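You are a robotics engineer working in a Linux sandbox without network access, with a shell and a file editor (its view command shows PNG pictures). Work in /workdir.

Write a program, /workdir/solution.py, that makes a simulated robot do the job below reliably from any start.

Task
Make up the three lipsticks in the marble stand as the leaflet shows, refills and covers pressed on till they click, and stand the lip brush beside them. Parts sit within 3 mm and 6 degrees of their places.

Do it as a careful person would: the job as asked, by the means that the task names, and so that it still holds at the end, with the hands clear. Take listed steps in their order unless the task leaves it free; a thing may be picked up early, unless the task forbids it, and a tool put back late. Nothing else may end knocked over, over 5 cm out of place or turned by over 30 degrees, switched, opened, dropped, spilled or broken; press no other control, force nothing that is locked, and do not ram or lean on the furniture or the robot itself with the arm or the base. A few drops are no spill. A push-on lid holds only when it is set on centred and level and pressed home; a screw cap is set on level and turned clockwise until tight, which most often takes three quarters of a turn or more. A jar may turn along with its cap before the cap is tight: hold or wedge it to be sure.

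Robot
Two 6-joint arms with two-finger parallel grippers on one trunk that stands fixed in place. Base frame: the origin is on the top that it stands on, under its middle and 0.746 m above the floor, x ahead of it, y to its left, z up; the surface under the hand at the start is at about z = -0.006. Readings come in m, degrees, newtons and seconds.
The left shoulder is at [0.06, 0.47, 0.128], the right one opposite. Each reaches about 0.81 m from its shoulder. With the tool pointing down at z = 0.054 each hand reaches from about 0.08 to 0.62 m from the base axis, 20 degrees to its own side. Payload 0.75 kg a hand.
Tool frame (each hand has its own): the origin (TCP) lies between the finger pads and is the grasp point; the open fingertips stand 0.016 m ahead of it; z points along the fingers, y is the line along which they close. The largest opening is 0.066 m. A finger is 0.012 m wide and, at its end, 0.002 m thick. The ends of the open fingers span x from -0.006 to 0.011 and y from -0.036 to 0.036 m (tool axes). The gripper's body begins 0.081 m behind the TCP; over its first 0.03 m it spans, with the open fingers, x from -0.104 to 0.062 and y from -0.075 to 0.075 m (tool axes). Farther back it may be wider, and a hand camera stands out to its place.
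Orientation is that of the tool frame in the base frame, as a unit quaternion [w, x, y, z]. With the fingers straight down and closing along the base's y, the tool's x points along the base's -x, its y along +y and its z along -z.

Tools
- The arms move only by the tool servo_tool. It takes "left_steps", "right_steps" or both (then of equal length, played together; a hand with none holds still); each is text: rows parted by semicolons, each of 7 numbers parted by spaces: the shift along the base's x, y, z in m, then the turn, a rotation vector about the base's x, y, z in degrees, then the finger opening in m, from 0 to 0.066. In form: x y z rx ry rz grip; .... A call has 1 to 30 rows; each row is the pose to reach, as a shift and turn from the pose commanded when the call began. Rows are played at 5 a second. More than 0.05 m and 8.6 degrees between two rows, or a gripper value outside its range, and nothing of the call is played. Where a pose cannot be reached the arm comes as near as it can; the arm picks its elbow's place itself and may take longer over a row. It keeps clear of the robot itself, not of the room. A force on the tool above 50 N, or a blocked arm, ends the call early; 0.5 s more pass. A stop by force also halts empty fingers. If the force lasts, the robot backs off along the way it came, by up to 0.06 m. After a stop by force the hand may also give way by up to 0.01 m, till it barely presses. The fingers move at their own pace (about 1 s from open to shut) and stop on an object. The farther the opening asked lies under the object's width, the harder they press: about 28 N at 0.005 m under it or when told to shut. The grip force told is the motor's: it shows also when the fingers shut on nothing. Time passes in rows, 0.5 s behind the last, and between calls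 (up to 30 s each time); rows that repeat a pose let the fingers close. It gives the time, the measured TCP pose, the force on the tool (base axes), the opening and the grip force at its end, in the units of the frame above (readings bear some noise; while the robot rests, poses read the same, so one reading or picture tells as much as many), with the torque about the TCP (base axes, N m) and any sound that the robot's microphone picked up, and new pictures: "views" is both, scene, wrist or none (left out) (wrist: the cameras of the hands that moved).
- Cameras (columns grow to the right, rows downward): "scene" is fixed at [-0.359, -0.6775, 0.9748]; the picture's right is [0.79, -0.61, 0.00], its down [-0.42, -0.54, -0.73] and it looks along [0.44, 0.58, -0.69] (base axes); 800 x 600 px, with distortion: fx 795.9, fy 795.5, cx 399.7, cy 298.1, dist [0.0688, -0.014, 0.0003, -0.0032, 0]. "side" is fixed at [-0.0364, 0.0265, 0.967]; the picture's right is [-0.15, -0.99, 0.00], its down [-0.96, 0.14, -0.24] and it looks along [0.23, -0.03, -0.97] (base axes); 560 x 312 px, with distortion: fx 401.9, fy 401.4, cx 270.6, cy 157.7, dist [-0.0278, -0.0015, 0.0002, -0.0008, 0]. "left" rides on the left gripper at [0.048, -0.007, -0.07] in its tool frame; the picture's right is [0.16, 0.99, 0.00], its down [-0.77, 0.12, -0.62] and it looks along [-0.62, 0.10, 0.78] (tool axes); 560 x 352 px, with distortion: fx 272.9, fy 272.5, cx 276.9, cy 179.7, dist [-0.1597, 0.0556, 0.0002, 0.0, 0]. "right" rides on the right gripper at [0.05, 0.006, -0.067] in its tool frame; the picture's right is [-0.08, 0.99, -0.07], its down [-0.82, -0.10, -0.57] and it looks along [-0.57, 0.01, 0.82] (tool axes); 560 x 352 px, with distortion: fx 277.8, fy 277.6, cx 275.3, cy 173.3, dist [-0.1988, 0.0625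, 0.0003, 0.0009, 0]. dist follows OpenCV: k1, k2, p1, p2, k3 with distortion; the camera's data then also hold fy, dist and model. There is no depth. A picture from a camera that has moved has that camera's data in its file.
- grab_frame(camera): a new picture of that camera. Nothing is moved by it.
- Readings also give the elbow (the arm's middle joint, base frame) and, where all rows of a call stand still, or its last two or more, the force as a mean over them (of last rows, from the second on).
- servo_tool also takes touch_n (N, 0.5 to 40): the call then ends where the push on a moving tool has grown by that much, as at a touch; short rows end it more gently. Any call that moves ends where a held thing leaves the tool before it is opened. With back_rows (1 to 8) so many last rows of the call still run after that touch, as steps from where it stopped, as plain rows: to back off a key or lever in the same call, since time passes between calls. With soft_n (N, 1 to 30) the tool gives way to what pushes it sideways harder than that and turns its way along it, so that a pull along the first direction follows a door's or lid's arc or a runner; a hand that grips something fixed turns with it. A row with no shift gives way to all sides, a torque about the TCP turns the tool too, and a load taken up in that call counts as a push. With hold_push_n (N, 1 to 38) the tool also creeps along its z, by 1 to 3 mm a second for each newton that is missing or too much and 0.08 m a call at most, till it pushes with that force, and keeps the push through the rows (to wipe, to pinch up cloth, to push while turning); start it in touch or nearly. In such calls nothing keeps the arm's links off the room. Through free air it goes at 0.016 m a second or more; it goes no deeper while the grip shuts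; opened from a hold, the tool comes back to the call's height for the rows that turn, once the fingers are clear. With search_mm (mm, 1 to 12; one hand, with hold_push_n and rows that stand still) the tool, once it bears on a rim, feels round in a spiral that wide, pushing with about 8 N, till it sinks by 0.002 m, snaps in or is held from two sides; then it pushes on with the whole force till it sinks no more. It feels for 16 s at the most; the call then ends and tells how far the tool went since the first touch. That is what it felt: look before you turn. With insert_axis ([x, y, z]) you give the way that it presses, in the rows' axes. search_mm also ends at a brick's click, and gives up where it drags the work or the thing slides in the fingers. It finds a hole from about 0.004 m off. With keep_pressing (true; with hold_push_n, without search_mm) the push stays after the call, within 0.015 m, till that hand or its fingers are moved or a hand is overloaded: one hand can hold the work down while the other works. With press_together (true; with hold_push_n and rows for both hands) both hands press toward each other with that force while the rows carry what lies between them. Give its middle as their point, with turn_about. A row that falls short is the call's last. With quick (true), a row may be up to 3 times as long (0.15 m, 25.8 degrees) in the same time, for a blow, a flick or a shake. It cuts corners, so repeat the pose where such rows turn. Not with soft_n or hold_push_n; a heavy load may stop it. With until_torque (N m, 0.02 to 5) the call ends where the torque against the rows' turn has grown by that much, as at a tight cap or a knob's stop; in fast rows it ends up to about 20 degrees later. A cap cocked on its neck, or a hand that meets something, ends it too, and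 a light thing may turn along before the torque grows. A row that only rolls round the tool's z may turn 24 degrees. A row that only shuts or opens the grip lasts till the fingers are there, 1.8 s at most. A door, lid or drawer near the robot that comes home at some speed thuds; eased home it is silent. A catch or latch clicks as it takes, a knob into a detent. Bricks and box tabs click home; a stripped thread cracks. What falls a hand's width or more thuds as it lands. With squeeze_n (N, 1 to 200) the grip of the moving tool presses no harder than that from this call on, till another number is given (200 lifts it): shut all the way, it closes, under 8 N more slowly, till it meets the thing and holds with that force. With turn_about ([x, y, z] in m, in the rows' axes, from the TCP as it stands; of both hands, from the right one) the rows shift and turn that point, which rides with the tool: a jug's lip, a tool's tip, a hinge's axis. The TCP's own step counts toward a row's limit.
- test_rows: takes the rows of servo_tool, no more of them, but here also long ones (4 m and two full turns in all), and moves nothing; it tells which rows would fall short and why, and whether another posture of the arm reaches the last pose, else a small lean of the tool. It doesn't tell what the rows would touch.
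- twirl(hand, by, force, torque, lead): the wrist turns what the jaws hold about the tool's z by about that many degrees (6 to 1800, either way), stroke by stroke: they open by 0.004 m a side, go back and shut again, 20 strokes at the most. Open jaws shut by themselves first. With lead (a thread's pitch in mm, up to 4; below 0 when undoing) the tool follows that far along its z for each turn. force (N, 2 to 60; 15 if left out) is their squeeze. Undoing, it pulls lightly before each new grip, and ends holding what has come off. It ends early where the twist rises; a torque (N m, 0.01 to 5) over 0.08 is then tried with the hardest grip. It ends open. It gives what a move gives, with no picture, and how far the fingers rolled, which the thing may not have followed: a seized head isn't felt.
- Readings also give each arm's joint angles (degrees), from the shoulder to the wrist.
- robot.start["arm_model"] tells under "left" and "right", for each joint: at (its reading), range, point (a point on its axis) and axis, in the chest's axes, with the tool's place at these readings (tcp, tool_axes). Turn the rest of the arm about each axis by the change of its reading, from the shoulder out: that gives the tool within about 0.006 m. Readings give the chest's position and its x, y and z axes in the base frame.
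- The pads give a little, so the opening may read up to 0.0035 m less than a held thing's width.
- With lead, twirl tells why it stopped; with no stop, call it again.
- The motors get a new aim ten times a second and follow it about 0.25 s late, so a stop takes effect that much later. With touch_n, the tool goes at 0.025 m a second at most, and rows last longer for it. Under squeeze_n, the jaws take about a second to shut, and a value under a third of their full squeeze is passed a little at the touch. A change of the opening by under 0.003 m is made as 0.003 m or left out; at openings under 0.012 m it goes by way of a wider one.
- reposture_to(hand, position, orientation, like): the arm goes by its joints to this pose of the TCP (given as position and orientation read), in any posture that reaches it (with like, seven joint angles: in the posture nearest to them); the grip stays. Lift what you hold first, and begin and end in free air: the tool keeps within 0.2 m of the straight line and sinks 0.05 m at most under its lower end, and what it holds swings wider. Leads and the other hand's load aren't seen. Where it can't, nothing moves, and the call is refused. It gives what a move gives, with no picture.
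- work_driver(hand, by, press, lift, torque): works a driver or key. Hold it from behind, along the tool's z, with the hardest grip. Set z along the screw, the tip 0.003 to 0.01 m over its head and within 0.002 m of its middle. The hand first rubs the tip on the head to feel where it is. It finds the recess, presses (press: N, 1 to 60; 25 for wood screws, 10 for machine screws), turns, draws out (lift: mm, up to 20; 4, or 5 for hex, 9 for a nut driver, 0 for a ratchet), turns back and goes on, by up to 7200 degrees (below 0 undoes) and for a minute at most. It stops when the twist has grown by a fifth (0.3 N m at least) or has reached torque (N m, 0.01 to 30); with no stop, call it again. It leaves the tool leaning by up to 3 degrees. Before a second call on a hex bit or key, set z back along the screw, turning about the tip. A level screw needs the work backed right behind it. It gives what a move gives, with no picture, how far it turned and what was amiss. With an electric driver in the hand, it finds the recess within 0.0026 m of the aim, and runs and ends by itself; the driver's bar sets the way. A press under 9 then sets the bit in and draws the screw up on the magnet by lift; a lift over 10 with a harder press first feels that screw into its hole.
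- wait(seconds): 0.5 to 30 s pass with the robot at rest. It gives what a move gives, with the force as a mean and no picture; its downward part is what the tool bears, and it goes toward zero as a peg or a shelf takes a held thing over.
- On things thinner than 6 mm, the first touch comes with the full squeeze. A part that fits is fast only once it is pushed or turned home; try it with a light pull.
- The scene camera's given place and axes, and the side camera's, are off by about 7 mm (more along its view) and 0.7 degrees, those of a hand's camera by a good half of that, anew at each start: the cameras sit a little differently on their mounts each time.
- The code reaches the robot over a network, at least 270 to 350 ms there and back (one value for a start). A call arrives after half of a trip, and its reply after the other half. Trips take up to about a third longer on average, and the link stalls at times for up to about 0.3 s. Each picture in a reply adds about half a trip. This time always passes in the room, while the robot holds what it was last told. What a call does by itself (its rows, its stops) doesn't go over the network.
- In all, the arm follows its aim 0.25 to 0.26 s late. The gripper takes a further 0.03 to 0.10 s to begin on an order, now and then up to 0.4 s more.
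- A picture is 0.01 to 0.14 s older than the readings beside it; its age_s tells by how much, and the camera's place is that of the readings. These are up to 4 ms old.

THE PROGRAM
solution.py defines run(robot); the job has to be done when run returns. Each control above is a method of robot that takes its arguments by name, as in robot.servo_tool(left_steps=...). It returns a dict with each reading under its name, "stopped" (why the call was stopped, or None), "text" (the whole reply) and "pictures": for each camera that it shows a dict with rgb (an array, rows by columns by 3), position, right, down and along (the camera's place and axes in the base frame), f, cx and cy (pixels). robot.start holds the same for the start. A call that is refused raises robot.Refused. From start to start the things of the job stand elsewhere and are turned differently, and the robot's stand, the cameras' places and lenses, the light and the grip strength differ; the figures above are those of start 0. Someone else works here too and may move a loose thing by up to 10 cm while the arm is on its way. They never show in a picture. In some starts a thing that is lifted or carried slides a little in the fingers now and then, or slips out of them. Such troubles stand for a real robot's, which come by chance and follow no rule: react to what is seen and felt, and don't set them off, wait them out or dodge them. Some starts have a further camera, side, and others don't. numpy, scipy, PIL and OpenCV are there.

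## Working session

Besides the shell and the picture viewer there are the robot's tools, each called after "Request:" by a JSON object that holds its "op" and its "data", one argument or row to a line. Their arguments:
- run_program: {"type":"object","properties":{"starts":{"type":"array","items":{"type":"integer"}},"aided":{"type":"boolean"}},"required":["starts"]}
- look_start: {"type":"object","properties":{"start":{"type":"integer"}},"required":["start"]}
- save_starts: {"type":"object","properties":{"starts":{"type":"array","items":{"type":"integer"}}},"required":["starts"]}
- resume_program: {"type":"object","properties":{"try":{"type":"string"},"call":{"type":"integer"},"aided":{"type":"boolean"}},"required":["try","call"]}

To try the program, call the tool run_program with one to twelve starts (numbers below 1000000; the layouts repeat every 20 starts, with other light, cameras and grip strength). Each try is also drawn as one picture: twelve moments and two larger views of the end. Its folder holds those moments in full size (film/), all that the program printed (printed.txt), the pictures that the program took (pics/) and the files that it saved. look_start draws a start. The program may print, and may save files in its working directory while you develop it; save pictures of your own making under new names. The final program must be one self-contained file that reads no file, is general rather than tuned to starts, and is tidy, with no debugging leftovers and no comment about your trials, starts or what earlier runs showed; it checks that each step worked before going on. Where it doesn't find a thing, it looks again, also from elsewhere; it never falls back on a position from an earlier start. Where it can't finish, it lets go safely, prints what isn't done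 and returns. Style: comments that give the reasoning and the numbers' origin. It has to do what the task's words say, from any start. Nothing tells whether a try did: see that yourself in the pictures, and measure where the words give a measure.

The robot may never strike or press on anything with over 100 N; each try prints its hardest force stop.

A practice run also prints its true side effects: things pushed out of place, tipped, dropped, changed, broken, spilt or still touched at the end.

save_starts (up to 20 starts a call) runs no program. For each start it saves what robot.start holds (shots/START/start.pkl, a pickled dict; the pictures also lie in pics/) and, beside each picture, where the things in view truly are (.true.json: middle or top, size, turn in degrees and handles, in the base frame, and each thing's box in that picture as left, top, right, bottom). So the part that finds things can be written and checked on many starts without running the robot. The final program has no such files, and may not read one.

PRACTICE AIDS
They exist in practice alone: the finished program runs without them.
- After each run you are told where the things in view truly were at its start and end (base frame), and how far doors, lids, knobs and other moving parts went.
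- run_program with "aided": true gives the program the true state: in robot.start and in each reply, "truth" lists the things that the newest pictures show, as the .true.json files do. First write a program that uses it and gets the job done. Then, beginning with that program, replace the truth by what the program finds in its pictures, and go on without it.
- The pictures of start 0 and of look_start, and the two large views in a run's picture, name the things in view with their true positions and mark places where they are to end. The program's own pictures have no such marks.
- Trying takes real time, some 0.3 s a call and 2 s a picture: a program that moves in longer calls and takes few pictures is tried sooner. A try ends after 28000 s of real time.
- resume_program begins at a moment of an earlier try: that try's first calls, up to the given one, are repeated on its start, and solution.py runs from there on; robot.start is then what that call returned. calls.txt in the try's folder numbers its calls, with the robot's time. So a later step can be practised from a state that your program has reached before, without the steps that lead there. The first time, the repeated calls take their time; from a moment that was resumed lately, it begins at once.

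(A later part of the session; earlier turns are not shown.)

```bash
cd /workdir && wc -l src/*.py && cat src/90_job.py src/70_survey.py
```

```text
    96 src/10_geometry.py
    68 src/20_kinematics.py
   160 src/30_shapes.py
   103 src/35_measures.py
   105 src/40_pictures.py
   141 src/45_fitting.py
    60 src/50_stand.py
   215 src/52_parts.py
    44 src/53_leaflet.py
    61 src/55_calibration.py
   177 src/60_arm.py
   196 src/65_room.py
   200 src/70_survey.py
   123 src/75_plan.py
   113 src/80_handling.py
   191 src/85_inserting.py
   134 src/90_job.py
  2187 total


# ---------------------------------------------------------------------------
# The job
# ---------------------------------------------------------------------------

ATTEMPTS = 8    # in a row, without a further part going in


def install(room, part, seat):
    """Bring a loose part to its seat."""
    room.tries[seat] += 1
    # A part that has failed twice from where it lies is first laid elsewhere, if it can be.
    for reluctance in (0 if room.tries[seat] % 3 else 50, 0, 0):
        plan, direct = choose_plan(room, part, room.on_stand(seat).pose, reluctance)
        pick_up(room, part, plan)
        if direct:
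            return set_in(room, plan.arm, seat, plan.goal)
        laid = lay_down(room, plan.arm, plan.goal)
        part = inspect(room, laid)
        if part is None:
            raise Trouble(f"the {laid} did not stay where it was laid")
    raise Trouble(f"the {part} can't be turned upright")


def name_parts(room, kind, colours):
    """The loose parts of a kind by their colours, after a close look at each."""
    seen = [inspect(room, part) for part in room.loose[:] if part.kind == kind]
    parts = sorted(filter(None, seen), key=lambda part: -part.match)[:len(colours)]
    if len(parts) < len(colours):
        raise Trouble(f"a {kind} is not to be seen")
    names = colours_of([part.shade for part in parts], {name: PALETTES[kind][name] for name in colours})
    for part, name in zip(parts, names):
        part.colour = name
    return dict(zip(names, parts))


def back_off(room):
    """Get the hands up and away, keeping hold of what they still hold."""
    for arm in sorted(room.arms, key=lambda arm: arm.tool[2, 3]):
        with suppress(Trouble):
            arm.relax()
        with suppress(Trouble):
            if not arm.load:
                arm.set_fingers(max(arm.opening, arm.gap + 8 * MM))
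            room.rise(arm)
    # Either arm may be in the other's way at first.
    for arm in 2 * room.arms:
        with suppress(Trouble):
            room.park(arm)


def put_away(room, arm):
    """Leave the held part on a free spot of the table. A round one would not stay
    standing, so it is laid as flat as the grip allows."""
    for tilt in (90, 0, 65) if arm.load.kind in SQUARES else (90, 65, 45):
        goal = best_goal(room, arm, resting_poses(room, arm.load, tilt * DEG))
        if goal is not None:
            room.park(room.other(arm))
            return lay_down(room, arm, goal)
    raise Trouble(f"there is no place for the {arm.load}")


def read_seats(room):
    """The parts in the order of the leaflet's steps. It shows the colours from
    the far end of the stand to the brush's; a cover matches its case."""
    lacquers = read_leaflet(room, DRAWN_COVERS, 5, LACQUERS)
    waxes = read_leaflet(room, DRAWN_REFILLS, 8, WAXES)
    steps = (("case", lacquers, POCKETS), ("refill", waxes, POCKETS),
             ("cover", lacquers, POCKETS), ("brush", ["black"], [BRUSH_HOLE]))
    size = room.stand.size
    return [Thing(kind, pose(np.array([x, 0, SEAT_HEIGHT[kind]]) * size * MM), size, colour)
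            for kind, colours, places in steps for colour, x in zip(colours, places)]


def work(room, attempt):
    """Look over the table and do the rest of the job. Each attempt goes about it a little differently."""
    if not room.sightings:
        get_bearings(room, room.arms[attempt % 2 - 1])
        calibrate_arms(room)
    survey(room, 1.35 if attempt % 3 == 2 else 1)
    room.seats = room.seats or read_seats(room)
    for arm in room.arms:
        if arm.load:
            seat, = (seat for seat in room.next_seats if seat.colour == arm.load.colour)
            goal = best_goal(room, arm, [room.on_stand(seat).pose])
            # A part that keeps failing gets a fresh grip.
            if goal is None or attempt % 3 == 0:
                put_away(room, arm)
            else:
                set_in(room, arm, seat, goal)
    while room.next_seats:
        # The order changes, in case one part is in another's way.
        seats = np.roll(room.next_seats, attempt)
        parts = name_parts(room, seats[0].kind, [seat.colour for seat in seats])
        for seat in seats:
            install(room, parts[seat.colour], seat)


def report(room):
    """Take a last look at the stand, and print what isn't done."""
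    astray = []
    with suppress(Trouble):
        if room.seated:
            pictures = room.look_around(room.stand.place + 30 * MM * UP, 3, (0.22, 0.3), (25, 55))
            find_stand(room, pictures)
            # A cover that has clicked stands for its whole lipstick.
            astray = [seat for seat in room.seated
                      if seat.kind in ("cover", "brush") and not sits_right(room, seat, pictures)]
    undone = [str(seat) for seat in room.seats if seat not in room.seated or seat in astray]
    if undone or not room.seats:
        print(f"Not in place: {', '.join(undone) or 'all parts'}.")
    else:
        print("The three lipsticks are made up, and the brush stands beside them.")


def run(robot):
    room = Room(robot)
    attempt = 0
    while attempt < ATTEMPTS:
        before = len(room.seated)
        try:
            work(room, attempt)
            break
        except Trouble as trouble:
            print(f"Setback: {trouble}.")
            back_off(room)
        attempt = 1 if len(room.seated) > before else attempt + 1
    for arm in room.arms:
        if arm.load:
            with suppress(Trouble):
                put_away(room, arm)
    report(room)
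    back_off(room)


# ---------------------------------------------------------------------------
# Looking over the work
# ---------------------------------------------------------------------------

# Each colour's tint and its green level against white. Light shifts these a lot, but
# alike for all three, so the colours of a kind are always told apart together.
LACQUERS = {"teal": (-0.45, -0.05, 0.35), "white": (0.05, -0.1, 0.65), "navy": (-0.05, 0.4, 0.2)}
WAXES = {"pink": (0.5, 0.0, 0.42), "red": (0.78, -0.1, 0.26), "purple": (0.42, 0.25, 0.23)}
PALETTES = {"case": LACQUERS, "cover": LACQUERS, "refill": WAXES, "brush": {"black": (0, 0, 1)}}


def colours_of(shades, palette):
    """The different names from the palette that suit these shades best."""
    def misfit(shade, name):
        red, blue, green = palette[name]
        return length(np.subtract([*tint(shade), 0.5 * np.log(shade[1])], [red, blue, 0.5 * np.log(green)])) ** 2

    return min(itertools.permutations(palette, len(shades)), key=lambda names: sum(map(misfit, shades, names)))


def get_bearings(room, arm):
    """Find the stand and the leaflet roughly, from higher up than anything stands."""
    for each in room.arms:
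        room.park(each)
    # The work lies where both arms reach; the leaflet faces the robot from behind it.
    middle, back = np.array([0.22, 0, room.table]), np.array([0.42, 0, room.table])
    pictures = [room.look(arm, middle, (0.36, 0.44), (70, 90), lambda eyes: 0)] + [
        room.look(arm, back + [0, y, 0], (0.4, 0.5), (45, 70), lambda eyes, y=y: 10 * abs(eyes[:, 1] - y))
        for y in np.array([-0.05, 0.15]) * np.sign(arm.shoulder[1])]
    pictures = list(filter(None, pictures))
    stands = [spot_stand(p, room.table + STAND_HEIGHT * MM, (0.94, 1, 1.06)) for p in pictures]
    stand = best_of(stands)
    if not stand or stand.match < GOOD_BLOCK:
        raise Trouble("the stand is nowhere to be seen")
    room.stand = stand.at(pose(stand.place, rot_z(heading(stand.pose[:3, 0]))))
    arm.white = marble_colour(stand, pictures[stands.index(stand)])
    # The leaflet is taken to be a little nearer than it looks, to be safe.
    leaflet = spot_leaflet(pictures, room.table)
    room.leaflet = leaflet.at(shifted(leaflet.pose, [-10 * MM, 0, 0]))
    room.unknown_height = 2 * HALF_LENGTH["brush"] * MM


def calibration_postures(room, arm, count=9):
    """Postures that look at the stand and differ as much as possible."""
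    joints = room.vantages(arm, room.stand.place, (0.2, 0.3), (35, 90))[0][:400]
    # Before calibration, the hand and the leaflet may each be some centimetres off.
    joints = joints[room.berth(arm, joints) > 30 * MM]
    if len(joints) < count:
        raise Trouble(f"the {arm.side} hand finds too few places to see the stand from")
    spread, chosen = joints * [2, 2, 1.5, 1.5, 1.5, 0.7], [0]
    while len(chosen) < count:
        chosen.append(cdist(spread, spread[chosen]).min(1).argmax())
    return sorted(joints[chosen], key=lambda q: q[5])


def calibrate_arms(room):
    """Calibrate both arms on the stand."""
    left, right = room.arms
    lefts, rights = [], []
    for arm, postures in ((right, rights), (left, lefts)):
        room.park(arm)
        postures += calibration_postures(room, arm)
    # One arm looks both first and last, so that it shows if the stand is moved meanwhile.
    pictures = []
    for arm, postures in ((right, rights[::2]), (left, lefts), (right, rights[1::2])):
        room.park(room.other(arm))
        for way in filter(None, (room.route(arm, joints) for joints in postures)):
            arm.follow(way)
            pictures.append(arm.picture())
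    stand = room.stand
    fits = [(p, spot_stand(p, stand.place[2], [stand.size])) for p in pictures]
    sightings = [Sighting(stand, p, seen) for p, seen in fits if seen.match > GOOD_BLOCK]
    while min(sum(s.picture.arm is arm for s in sightings) for arm in room.arms) >= 6:
        calibrate(room.arms, sightings)
        misses = [np.percentile(np.r_[abs(s.misses()), 9], 75) for s in sightings]
        if max(misses) < 1:
            break
        sightings.pop(np.argmax(misses))
    else:
        raise Trouble("the pictures of the stand do not agree")
    pictures = [s.picture.place() for s in sightings]
    room.sightings = sightings_of(stand.at(stand.pose), pictures)
    for arm in room.arms:
        arm.white = np.median([marble_colour(stand, p) for p in pictures if p.arm is arm], axis=0)
    room.table = stand.point([0, 0, -STAND_HEIGHT * MM])[2]


def survey(room, spread=1.0):
    """Find everything anew, in the strip before the leaflet; `spread` widens it."""
    front = room.leaflet.point([0, -LEAFLET_HALF[1] * MM, 0])[0]
    pictures = []
    for y, back in itertools.product((-0.2, -0.03, 0.03, 0.2), (0.08, 0.27)):
        place = np.array([max(front - back * spread, 0.1), y * spread, room.table])
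        pictures += room.look_around(place, 2, (0.27, 0.34), (50, 85))
    find_blocks(room, pictures)
    size = room.stand.size
    parts = racked_parts(room.rack, pictures) if room.rack else []
    # A part that was lost may have dropped into a seat.
    sitting = [fit(seat, views_of(seat.place, pictures, ()), doubt_of(1, 3, 4, 2), room.fixtures)
               for seat in map(room.on_stand, room.next_seats)]
    parts += [part for part in sitting if part.match > GOOD_BLOCK]
    known = room.fixtures + parts
    room.rims = board_rims(pictures, room.table, known)
    spots = seeds(pictures, room.table, known)
    room.loose = parts + find_parts(spots, pictures, size, room.table, known)
    # What may still turn up unseen is a part that someone has moved: a refill's height at most.
    room.unknown_height = 2 * HALF_LENGTH["refill"] * size * MM
    # Where far better matches make a kind complete, a weak one is a mistake.
    room.loose = [part for part in room.loose if room.lacks(part.kind, part.match + 0.2)]
    seek_missing(room, spots, pictures)


def seek_missing(room, spots, pictures):
    """While a part is missing, look closer at each seed that could be it, then all over the stand."""
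    def found(kinds, place, views):
        return find_parts([(kinds, place)], views, room.stand.size, room.table, room.things(), tumbled=True)

    for kinds, place in spots:
        if any(map(room.lacks, kinds)) and all(part.distance(place) > 12 * MM for part in room.loose):
            room.loose += found(kinds, place, close_looks(room, place))
    # Marble passes for white lacquer: a white part leaves no seed on it, and only edges count.
    for place in room.stand.point(lattice(np.linspace(-72, 72, 7), [-12, 12], [12]) * MM):
        missing = list(filter(room.lacks, COUNTS))
        room.loose += [part for part in found(missing, place, pictures) if part.edge_match > GOOD_BLOCK]


def close_looks(room, place):
    return room.look_around(place, 3, (0.17, 0.25), (35, 75))


def find_blocks(room, pictures):
    """Find the stand, the rack and the leaflet. These pictures have the blocks in
    all their corners, so they also sharpen the calibration."""
    find_stand(room, pictures)
    stand = room.stand
    rack = fit(spot_block("rack", pictures, room.table + RACK_HEIGHT * stand.size * MM, [stand.size]),
               pictures, doubt_of(2, 1, 0, 2), [stand])
    room.rack = rack if rack.match > GOOD_PART and not rack.overlaps(stand) else None
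    sightings = room.sightings + sightings_of(stand, pictures, room.built)
    calibrate(room.arms, sightings + (sightings_of(rack, pictures, [stand]) if room.rack else []))
    for picture in pictures:
        picture.place()
    room.table = stand.point([0, 0, -STAND_HEIGHT * MM])[2]
    room.leaflet = fit_leaflet([room.leaflet, spot_leaflet(pictures, room.table)], pictures,
                               doubt_of(10, 2, 1, 2), [stand])


def find_stand(room, pictures):
    """Fit the stand where it was and where the pictures hint at it, and keep the best."""
    spotted = spot_block("stand", pictures, room.stand.place[2], [room.stand.size])
    stand = best_of(fit(guess, pictures, doubt_of(2, 0, 0, 2), riders=room.seated)
                    for guess in (room.stand, spotted, spotted.at(spotted.pose @ pose(axes=rot_z(np.pi)))))
    if stand.match < GOOD_PART:
        raise Trouble("the stand is nowhere to be seen")
    room.stand = stand


def refit_rack(room, pictures, place):
    """Follow the rack in close looks at a place beside it: it is light, and gives way to a finger."""
    if room.rack and room.rack.distance(place) < 40 * MM:
        seen = fit(room.rack, pictures, doubt_of(2, 0, 0, 1.5), room.loose)
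        if seen.match > GOOD_BLOCK:
            room.rack = seen


def inspect(room, part):
    """Replace a loose part by what close looks show of it; None if it isn't there."""
    pictures = close_looks(room, part.place)
    refit_rack(room, pictures, part.place)
    others = room.things(but=part)
    seed = part.point(UP * SEED_HEIGHT.get(part.kind, 0) * MM)
    seen = best_of(filter(None, [refit(part, pictures, others),
                                 recognise([part.kind], seed, part.size, pictures, room.table, others)]))
    room.loose.remove(part)
    if seen.match < GOOD_PART:
        return None
    seen.colour = part.colour
    room.loose.append(seen)
    return seen


def read_leaflet(room, places, half, palette):
    """The colours drawn at these places of the leaflet, as two looks agree on them."""
    place = room.leaflet.point(np.r_[places[1], 0] * MM)
    readings = []
    for arm in np.repeat(room.nearest_arms(place), 3):
        room.park(room.other(arm))
        picture = room.look(arm, place, (0.2, 0.3), (10, 65),
                            lambda eyes: -2 * unit(eyes - place) @ room.leaflet.pose[:3, 2])
        sheet = picture and fit(room.leaflet, [picture], doubt_of(2, 2, 0.5, 0.5))
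        # From this close, the sheet matches by 0.7 or more; slid along its edges, by up to 0.5.
        shades = sheet and sheet.match > 0.6 and drawn_shades(sheet, picture, places, half)
        if shades:
            colours = colours_of(shades, palette)
            if colours in readings:
                return colours
            readings.append(colours)
    raise Trouble("the leaflet can't be read")
```

```bash
cd /workdir && cat src/52_parts.py src/65_room.py
```

```text
# ---------------------------------------------------------------------------
# Finding the small parts: seeds where the pictures agree on a paint or on sharp
# detail, then a search through the ways in which a part can rest there.
# ---------------------------------------------------------------------------

# The seed of a refill is in its coloured end, that of the brush in its handle (mm).
SEED_HEIGHT = {"refill": 9, "brush": -15}
# As much of the table as the hands reach between the shoulders, in x and y.
TABLE_GRID = np.arange(0, 0.6, 3 * MM), np.arange(-0.42, 0.42, 3 * MM)


def resting_ways(kind):
    """Axes of a part that stands, leans on a board's edge, lies or is upside down."""
    ways = {"case": ((0, 90, 15), (15, 360, 20), (90, 360, 15), (180, 90, 15)),
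            "cover": ((0, 90, 15), (90, 360, 10), (180, 90, 15)),
            "refill": ((0, 1, 1), (90, 360, 10)),
            "brush": ((0, 1, 1), (90, 360, 6))}[kind]
    return [rot_z(yaw * DEG) @ rot_y(tilt * DEG)
            for tilt, period, step in ways for yaw in range(0, period, step)]


def tumbled_ways(kind):
    """Axes of a part that leans any way, in steps of 12 degrees."""
    spins = (0, 20, -20) if kind in SQUARES else (0,)
    return [rot_z(heading(spoke)) @ rot_y(tilt) @ rot_z(spin * DEG)
            for tilt in np.arange(6, 180, 12) * DEG for spoke in spokes(round(30 * np.sin(tilt))) for spin in spins]


def edge_cues(rgb, count=8):
    """Sureness of an edge at each pixel, for `count` directions across it."""
    down, right = np.gradient(rgb, axis=(0, 1))
    brightness = cv2.blur(length(rgb), (9, 9))
    return np.array([sureness(edge_contrast(c * right + s * down, c * down - s * right, brightness))
                     for c, s, _ in spokes(2 * count)[:count].astype(np.float32)])


class Patch:
    """What a picture shows round a place, at about 1.2 mm to a pixel, as cues:
    eight directions of edges and the four paints."""
    HALF = 64

    def __init__(self, picture, place):
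        self.picture, self.middle = picture, picture.project(place)
        self.zoom = 1.2 * MM * picture.focal[0] / length(place - picture.eye)
        span = np.arange(-self.HALF, self.HALF + 1)
        pixels = self.middle + self.zoom * np.stack(np.meshgrid(span, span), -1)
        rgb = picture.colours(pixels)
        # Edges are widened to bridge the search's steps. Less than the usual share
        # of a cue counts against a pose; what is out of sight counts for nothing.
        edges = [cv2.GaussianBlur(cv2.dilate(cue, None), (0, 0), 0.8) for cue in edge_cues(rgb)]
        self.cues = (np.r_[edges, paint_likeness(rgb / picture.white)] - 0.3) * picture.shows(pixels)

    def _index(self, points):
        column, row = np.rint((self.picture.project(points) - self.middle) / self.zoom).astype(int).T
        return row * self.cues.shape[2] + column

    def support(self, thing, shifts, others):
        """The mean cue under the thing's marks, for each shift of it."""
        nominal, directions, sorts = thing.marks_seen_from(self.picture.eye, others)
        points = thing.point(nominal)
        along = self.picture.project(points + MM * directions) - self.picture.project(points)
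        across = np.rint(heading(along.T) / np.pi * 8).astype(int) + 4
        cue = np.where(sorts <= SHARP, across % 8, 8 + sorts - LACQUER)
        start = cue * self.cues[0].size + self.cues[0].size // 2 + self._index(points)
        moves = self._index(thing.place + shifts) - self._index(thing.place)
        return self.cues.take(start + moves[:, None], mode="clip").sum(1) / (len(points) + 5)


def views_of(place, pictures, others, most=7):
    """The nearest pictures that show a place from above."""
    around = place + spokes(4) * 12 * MM
    good = [p for p in pictures if p.shows(p.project(around)).all() and unit(p.eye - place)[2] > 0.35
            and not any(other.hides(p.eye, around).all() for other in others)]
    return sorted(good, key=lambda p: length(p.eye - place))[:most]


def floor_under(points, table, blocks):
    """The height of the table, or of the stand's or rack's top, under each point."""
    floor = np.full(points.shape[:-1], table)
    for block in blocks:
        if block.kind in BLOCKS:
            inside = points * [1, 1, 0] + UP * (block.place[2] - 5 * MM)
            floor = np.where(block.distance(inside) < -4 * MM, block.place[2], floor)
    return floor


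def candidates(kind, place, size, pictures, others, ways, lifts, floor=None):
    """The best few fits of a part within 12 mm of a place, turned in these ways. It is tried
    at each of the `lifts` (mm), which count from the floor if one is given."""
    patches = [Patch(picture, place) for picture in pictures[:5]]
    level = np.arange(-12.5, 13, 2.5)
    shifts = lattice(level, level, lifts) * MM
    guesses = []
    for axes in ways:
        guess = Thing(kind, pose(place - axes[:, 2] * SEED_HEIGHT.get(kind, 0) * MM, axes), size)
        if floor is not None:
            guess.pose[2, 3] += floor - guess.skin[:, 2].min()
        support = sum(patch.support(guess, shifts, others) for patch in patches)
        guesses.append((support.max(), guess.at(shifted(guess.pose, shifts[support.argmax()]))))
    guesses.sort(key=lambda guess: -guess[0])
    return [fit(guess, pictures, doubt_of(1.5, 2, 4, 5), others) for _, guess in guesses[:6]]


def recognise(kinds, place, size, pictures, table, others, tumbled=False):
    """The part of one of these kinds that fits best near a place. A `tumbled`
    one may lean on something, or stick in a hole."""
    pictures = views_of(place, pictures, others)
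    if len(pictures) < 2:
        return None
    others = [other for other in others if other.distance(place) < 60 * MM]
    floor = floor_under(place, table, others)
    found = []
    for kind in kinds:
        search = partial(candidates, kind, place, size, pictures, others)
        # A part at rest neither floats nor sinks into anything.
        found += [part for part in search(resting_ways(kind), [0, BOARD / 2, BOARD], floor)
                  if -3 * MM < part.skin[:, 2].min() - floor < (BOARD + 4) * MM
                  and not any(part.overlaps(other) for other in others)]
        # With so many ways to try, chance alone can make the edges match by nearly 0.5.
        found += [part for part in search(tumbled_ways(kind) if tumbled else (), np.arange(-7.5, 40, 2.5))
                  if part.edge_match > 0.5
                  and not any(part.overlaps(other) for other in others if other.kind not in BLOCKS)]
    best = best_of(found)
    return best and refit(best, pictures, others)


def refit(part, pictures, others):
    """The part fitted afresh. It is taken to rest flat unless leaning fits clearly better."""
    free = fit(part, pictures, doubt_of(1.5, 1.5, 5, 4), others)
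    up = free.pose[2, :3]
    if abs(up[2]) < 0.7 and part.kind not in SQUARES:
        face = unit(up * [1, 1, 0])
    else:
        face = np.sign(up) * (abs(up) == abs(up).max())
    righted = nudged(free.pose, np.r_[0, 0, 0, np.cross(free.pose[:3, :3] @ face, UP)])
    flat = fit(part.at(righted), pictures, doubt_of(1, 1, 0, 3), others)
    return flat if flat.match > free.match - 0.03 else free


def consensus(points, pictures, cues, blocks):
    """The mean of a cue at these points, over the pictures that show them from above."""
    votes, voters = np.zeros((2, len(points)))
    for picture, cue in zip(pictures, cues):
        pixels = picture.project(points)
        seen = picture.shows(pixels) & (unit(picture.eye - points)[:, 2] > 0.45)
        for block in blocks:
            seen[seen] = ~block.hides(picture.eye, points[seen], 2 * MM)
        votes[seen] += sample(cue, pixels[seen], cv2.BORDER_REPLICATE)
        voters += seen
    return votes / np.maximum(voters + 0.5, 3)


def board_rims(pictures, table, blocks):
    """Points on the boards' rims. Those agree on an edge by 0.4 or more, wood stripes by 0.2."""
    points = lattice(*TABLE_GRID, [table + BOARD * MM])
    return points[consensus(points, pictures, [edge_cues(p.rgb, 4).max(0) for p in pictures], blocks) > 0.35]


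def seeds(pictures, table, blocks):
    """(kinds, place) for each spot above the table at which the pictures agree."""
    # Cue, its height in mm, the kinds it points to, blur in cells, how many at most.
    # A standing white case takes on the table's tint; its collar's detail gives it away.
    searches = ((0, 14, SQUARES, 2, 8), (1, 8, ("refill",), 1.5, 4), (1, 38, ("refill",), 1, 1),
                (2, 6, ("brush",), 1.5, 2), (3, 39, ("case",), 1, 5))
    ground = lattice(*TABLE_GRID, [0])
    ground[:, 2] = floor_under(ground, table, blocks)
    cues = np.array([seed_cues(picture, blocks) for picture in pictures])
    found = []
    for cue, height, kinds, blur, most in searches:
        share = consensus(ground + UP * height * MM, pictures, cues[:, cue], blocks)
        share = gaussian_filter(share.reshape(len(TABLE_GRID[0]), -1), blur)
        peaks = np.flatnonzero((share == maximum_filter(share, 15)) & (share > 0.25))
        found += [(kinds, ground[i] + UP * 12 * MM)
                  for i in sorted(peaks, key=lambda i: -share.flat[i])[:most]]
    return found


def seed_cues(picture, blocks):
    """Lacquer, wax, black and detail at each pixel, where nothing known explains them."""
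    shades = picture.rgb / picture.white
    lacquer, wax, _, black = paint_likeness(shades)
    # Corners and rims have edges in all directions; wood stripes in only one.
    detail = 5 * np.min([cv2.GaussianBlur(cue, (0, 0), 5) for cue in edge_cues(picture.rgb, 4)], 0)
    cues = np.array([lacquer, wax, black * (1 - lacquer), np.minimum(detail, 1)], np.float32)
    for block in blocks:
        known = picture.covered_by(block.skin)
        cues[2:, known] = 0
        if block.kind in ("stand", "leaflet"):
            cues[0, known] *= whiteness(shades[known]) == 0
        elif block.kind != "rack":
            cues[:2, known] = 0
    return cues


def racked_parts(rack, pictures):
    """The refills and the brush that stand in the rack's holes."""
    parts = []
    for x in RACK_HOLES:
        standing = [Thing(kind, pose(rack.point(np.array([x, 0, HALF_LENGTH[kind] - RACK_DEPTH]) * MM)),
                          rack.size) for kind in ("refill", "brush")]
        views = views_of(standing[0].place, pictures, ())
        parts.append(best_of(fit(part, views, doubt_of(1, 1, 2), [rack]) for part in standing))
    return [part for part in parts if part.match > GOOD_PART]


def find_parts(spots, pictures, size, table, known, tumbled=False):
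    """The loose parts that the pictures show at these seeds, the best match for each spot."""
    found = [recognise(kinds, place, size, pictures, table, known, tumbled) for kinds, place in spots]
    parts = []
    for part in sorted(filter(None, found), key=lambda part: -part.match):
        if part.match > GOOD_PART and not any(part.overlaps(other) for other in parts):
            parts.append(part)
    return parts


# ---------------------------------------------------------------------------
# The room: what is known to stand where, and how an arm gets round it
# ---------------------------------------------------------------------------

BERTH = 15 * MM     # kept from everything in fast moves, which stray by about 1 cm
# Drawn in like this, the hand is 0.3 m over the table and clear of the work at any waist angle.
TUCKED = np.array([0, -25, 100, 0, 98, 0]) * DEG
# In this direction (tool axes) the hand's camera looks past the fingertips.
SIGHT = rot_y(-22 * DEG)


class Room:
    def __init__(self, robot):
        self.arms = [Arm(robot, side) for side in ("left", "right")]
        self.chance = np.random.default_rng(0)
        self.table = -6 * MM    # as the robot's description has it, until the stand tells
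        # How high things may reach that are not known yet: at first, the leaflet.
        self.unknown_height = 2 * LEAFLET_HALF[1] * np.sin(LEAFLET_SLOPE) * MM
        self.stand = self.leaflet = self.rack = None
        self.sightings = []     # those that the arms were first calibrated on
        self.loose = []
        self.rims = np.zeros((0, 3))
        # The parts as the leaflet has them, with their poses in the stand's frame, and those that are in.
        self.seats, self.seated = [], []
        self.tries = Counter()

    def on_stand(self, seat):
        return seat.at(self.stand.pose @ seat.pose)

    @property
    def built(self):
        return list(map(self.on_stand, self.seated))

    @property
    def next_seats(self):
        """The seats that are still to be filled in the leaflet's present step."""
        empty = [seat for seat in self.seats if seat not in self.seated]
        return [seat for seat in empty if seat.kind == empty[0].kind]

    @property
    def fixtures(self):
        feet = [Thing("foot", pose([*arm.shoulder[:2], self.table])) for arm in self.arms]
        blocks = filter(None, (self.stand, self.leaflet, self.rack))
        return [Thing("pole", pose(self.table * UP)), *feet, *blocks, *self.built]

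    @property
    def bounds(self):
        """Spaces that the arms keep out of."""
        spaces = [Thing("mast", pose([-0.14, 0, 0]))]
        if self.leaflet:
            level = rot_z(heading(self.leaflet.pose[:3, 0]))
            top = self.leaflet.point([0, LEAFLET_HALF[1] * MM, 0])
            spaces.append(Thing("wall", pose(top * [1, 1, 0] + 0.1 * level[:, 1], level)))
        return spaces

    def things(self, but=None):
        return self.fixtures + [part for part in self.loose if part is not but]

    def lacks(self, kind, sure=GOOD_BLOCK):
        """Whether fewer parts of a kind are known than the set has. A loose one has to match by `sure`."""
        known = [*self.seated, *(arm.load for arm in self.arms if arm.load),
                 *(part for part in self.loose if part.match > sure)]
        return sum(part.kind == kind for part in known) < COUNTS[kind]

    def other(self, arm):
        return self.arms[arm is self.arms[0]]

    def nearest_arms(self, place):
        return sorted(self.arms, key=lambda arm: length(arm.shoulder - place))

    def berth(self, arm, way, also=()):
        """The arm's distance from everything, for each set of joint angles in `way`."""
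        balls = np.array([arm.balls(joints, max(arm.gap, arm.opening)) for joints in way])
        other = self.other(arm)
        others = np.concatenate([other.balls(other.joints, other.gap), *also])
        return np.minimum.reduce([clearance(balls, self.things() + self.bounds), ball_clearance(balls, others),
                                  lowest(balls) - self.table - self.unknown_height])

    def shortfall(self, arm, corners):
        """By how much a way through these joint angles passes too close to something."""
        way = [arm.joints] + [q for a, b in zip([arm.joints, *corners], corners) for q in stations(a, b, 0.4)]
        berths = self.berth(arm, way)
        tips = np.array([forward(joints)[:3, 3] for joints in way])
        # Where an end of the way lies close to something, the way has to draw off from there.
        needed = [berths[end] - 3 * MM + 0.2 * length(tips - tips[end]) for end in (0, -1)]
        return (np.minimum(BERTH, np.minimum(*needed)) - berths).max()

    def route(self, arm, goal, detours=0, leeway=0.0):
        """A free way to these joint angles, or None: with the arm drawn in at either
        end as far as needed, else by one of so many random detours."""
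        def drawn_in(joints, share):
            return joints + (TUCKED - joints) * [0, share, share, share, share, 0]

        ways = [[drawn_in(arm.joints, first), drawn_in(goal, last), goal]
                for first, last in sorted(itertools.product((0, 0.25, 0.55, 1), repeat=2), key=sum)]
        for share in self.chance.uniform(0, 1, detours):
            via = arm.joints + (goal - arm.joints) * share + self.chance.normal(0, 20 * DEG, 6)
            ways.append([np.clip(via, JOINT_LOW, JOINT_HIGH), goal])
        return next((way for way in ways if self.shortfall(arm, way) < leeway), None)

    def travel(self, arm, goal):
        way = self.route(arm, goal, 40) or self.route(arm, goal, 100, BERTH / 2)
        if way is None:
            raise Trouble(f"the {arm.side} arm finds no free way")
        arm.follow(way)

    def park(self, arm):
        if abs(arm.joints - TUCKED)[:5].max() > 5 * DEG:
            self.travel(arm, TUCKED)

    def above(self, arm, tool):
        """The pose over this one from which the arm may move fast, or the highest in reach."""
        for _ in range(14):
            higher = shifted(tool, 10 * MM * UP)
            if joint_margin(arm.joints_for(higher)) < 0:
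                break
            tool = higher
            if self.berth(arm, [arm.joints_for(tool)])[0] > BERTH + 5 * MM:
                break
        return tool

    def come_down(self, arm, tool):
        self.travel(arm, arm.joints_for(self.above(arm, tool)))
        arm.follow(arm.line_to(tool), 0.35)

    def rise(self, arm):
        arm.follow(arm.line_to(self.above(arm, arm.tool)), 0.3)

    def vantages(self, arm, place, distances, slopes):
        """Random joint angles that aim the camera at a place, and its eye for each.
        Distances (m) and slopes above the level (degrees) are ranges."""
        count = 4000
        angles = self.chance.uniform([-180, 90 + slopes[0], -180], [180, 90 + slopes[1], 180], (count, 3))
        sights = Rotation.from_euler("ZYZ", angles, degrees=True).as_matrix()
        eyes = place - sights[..., 2] * self.chance.uniform(*distances, (count, 1))
        tools = np.tile(np.eye(4), (count, 1, 1))
        tools[:, :3, :3] = sights @ SIGHT.T
        tools[:, :3, 3] = eyes - tools[:, :3, :3] @ arm.mount[:3, 3]
        joints = arm.joints_for(tools)
        reached = joint_margin(joints) > 0
        return joints[reached], eyes[reached]

    def hidden(self, place, eyes):
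        """From which eyes something hides the place, other than what is at it."""
        return np.any([t.hides(place, eyes, 2 * MM) for t in self.things() if t.distance(place) > 4 * MM], 0)

    def look(self, arm, place, distances, slopes, dislike, also=()):
        """A picture of a place from the free vantage whose eye is least disliked; None if
        there is none. `also` are further balls to keep clear of."""
        if not arm.load:
            arm.opening = OPEN
        joints, eyes = self.vantages(arm, place, distances, slopes)
        costs = dislike(eyes) + 5 * length(eyes - place) + 0.1 * length(joints - arm.joints)
        for batch in np.array_split(joints[np.argsort(costs)], 20):
            for goal in batch[self.berth(arm, batch, also) > BERTH + 3 * MM][:2] if len(batch) else ():
                way = self.route(arm, goal)
                if way:
                    arm.follow(way)
                    return arm.picture()
        return None

    def look_around(self, place, count, distances, slopes):
        """Pictures of a place from directions well apart."""
        pictures = []

        def dislike(eyes):
            alike = [np.maximum(unit(eyes - place) @ unit(p.eye - place) - 0.4, 0) ** 2 for p in pictures]
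            return 6 * sum(alike) + 3 * self.hidden(place, eyes)

        for arm in sorted(self.nearest_arms(place), key=lambda arm: arm.load is not None):
            while len(pictures) < count:
                self.park(self.other(arm))
                picture = self.look(arm, place, distances, slopes, dislike)
                if picture is None:
                    break
                pictures.append(picture)
        return pictures


def lowest(balls):
    return (balls[..., 2] - balls[..., 3]).min(-1)


def clearance(balls, things, most=80 * MM):
    """For each set of balls, its distance from the nearest thing."""
    gaps = np.full(balls.shape[:-1], most)
    for thing in things:
        near = length(balls[..., :3] - thing.place) - balls[..., 3] < thing.shape.radius * thing.size + most
        gaps[near] = np.minimum(gaps[near], thing.distance(balls[near][:, :3]) - balls[near][:, 3])
    return gaps.min(-1)


def ball_clearance(balls, others):
    return np.array([(cdist(b[:, :3], others[:, :3]) - b[:, 3:] - others[:, 3]).min() for b in balls])
```

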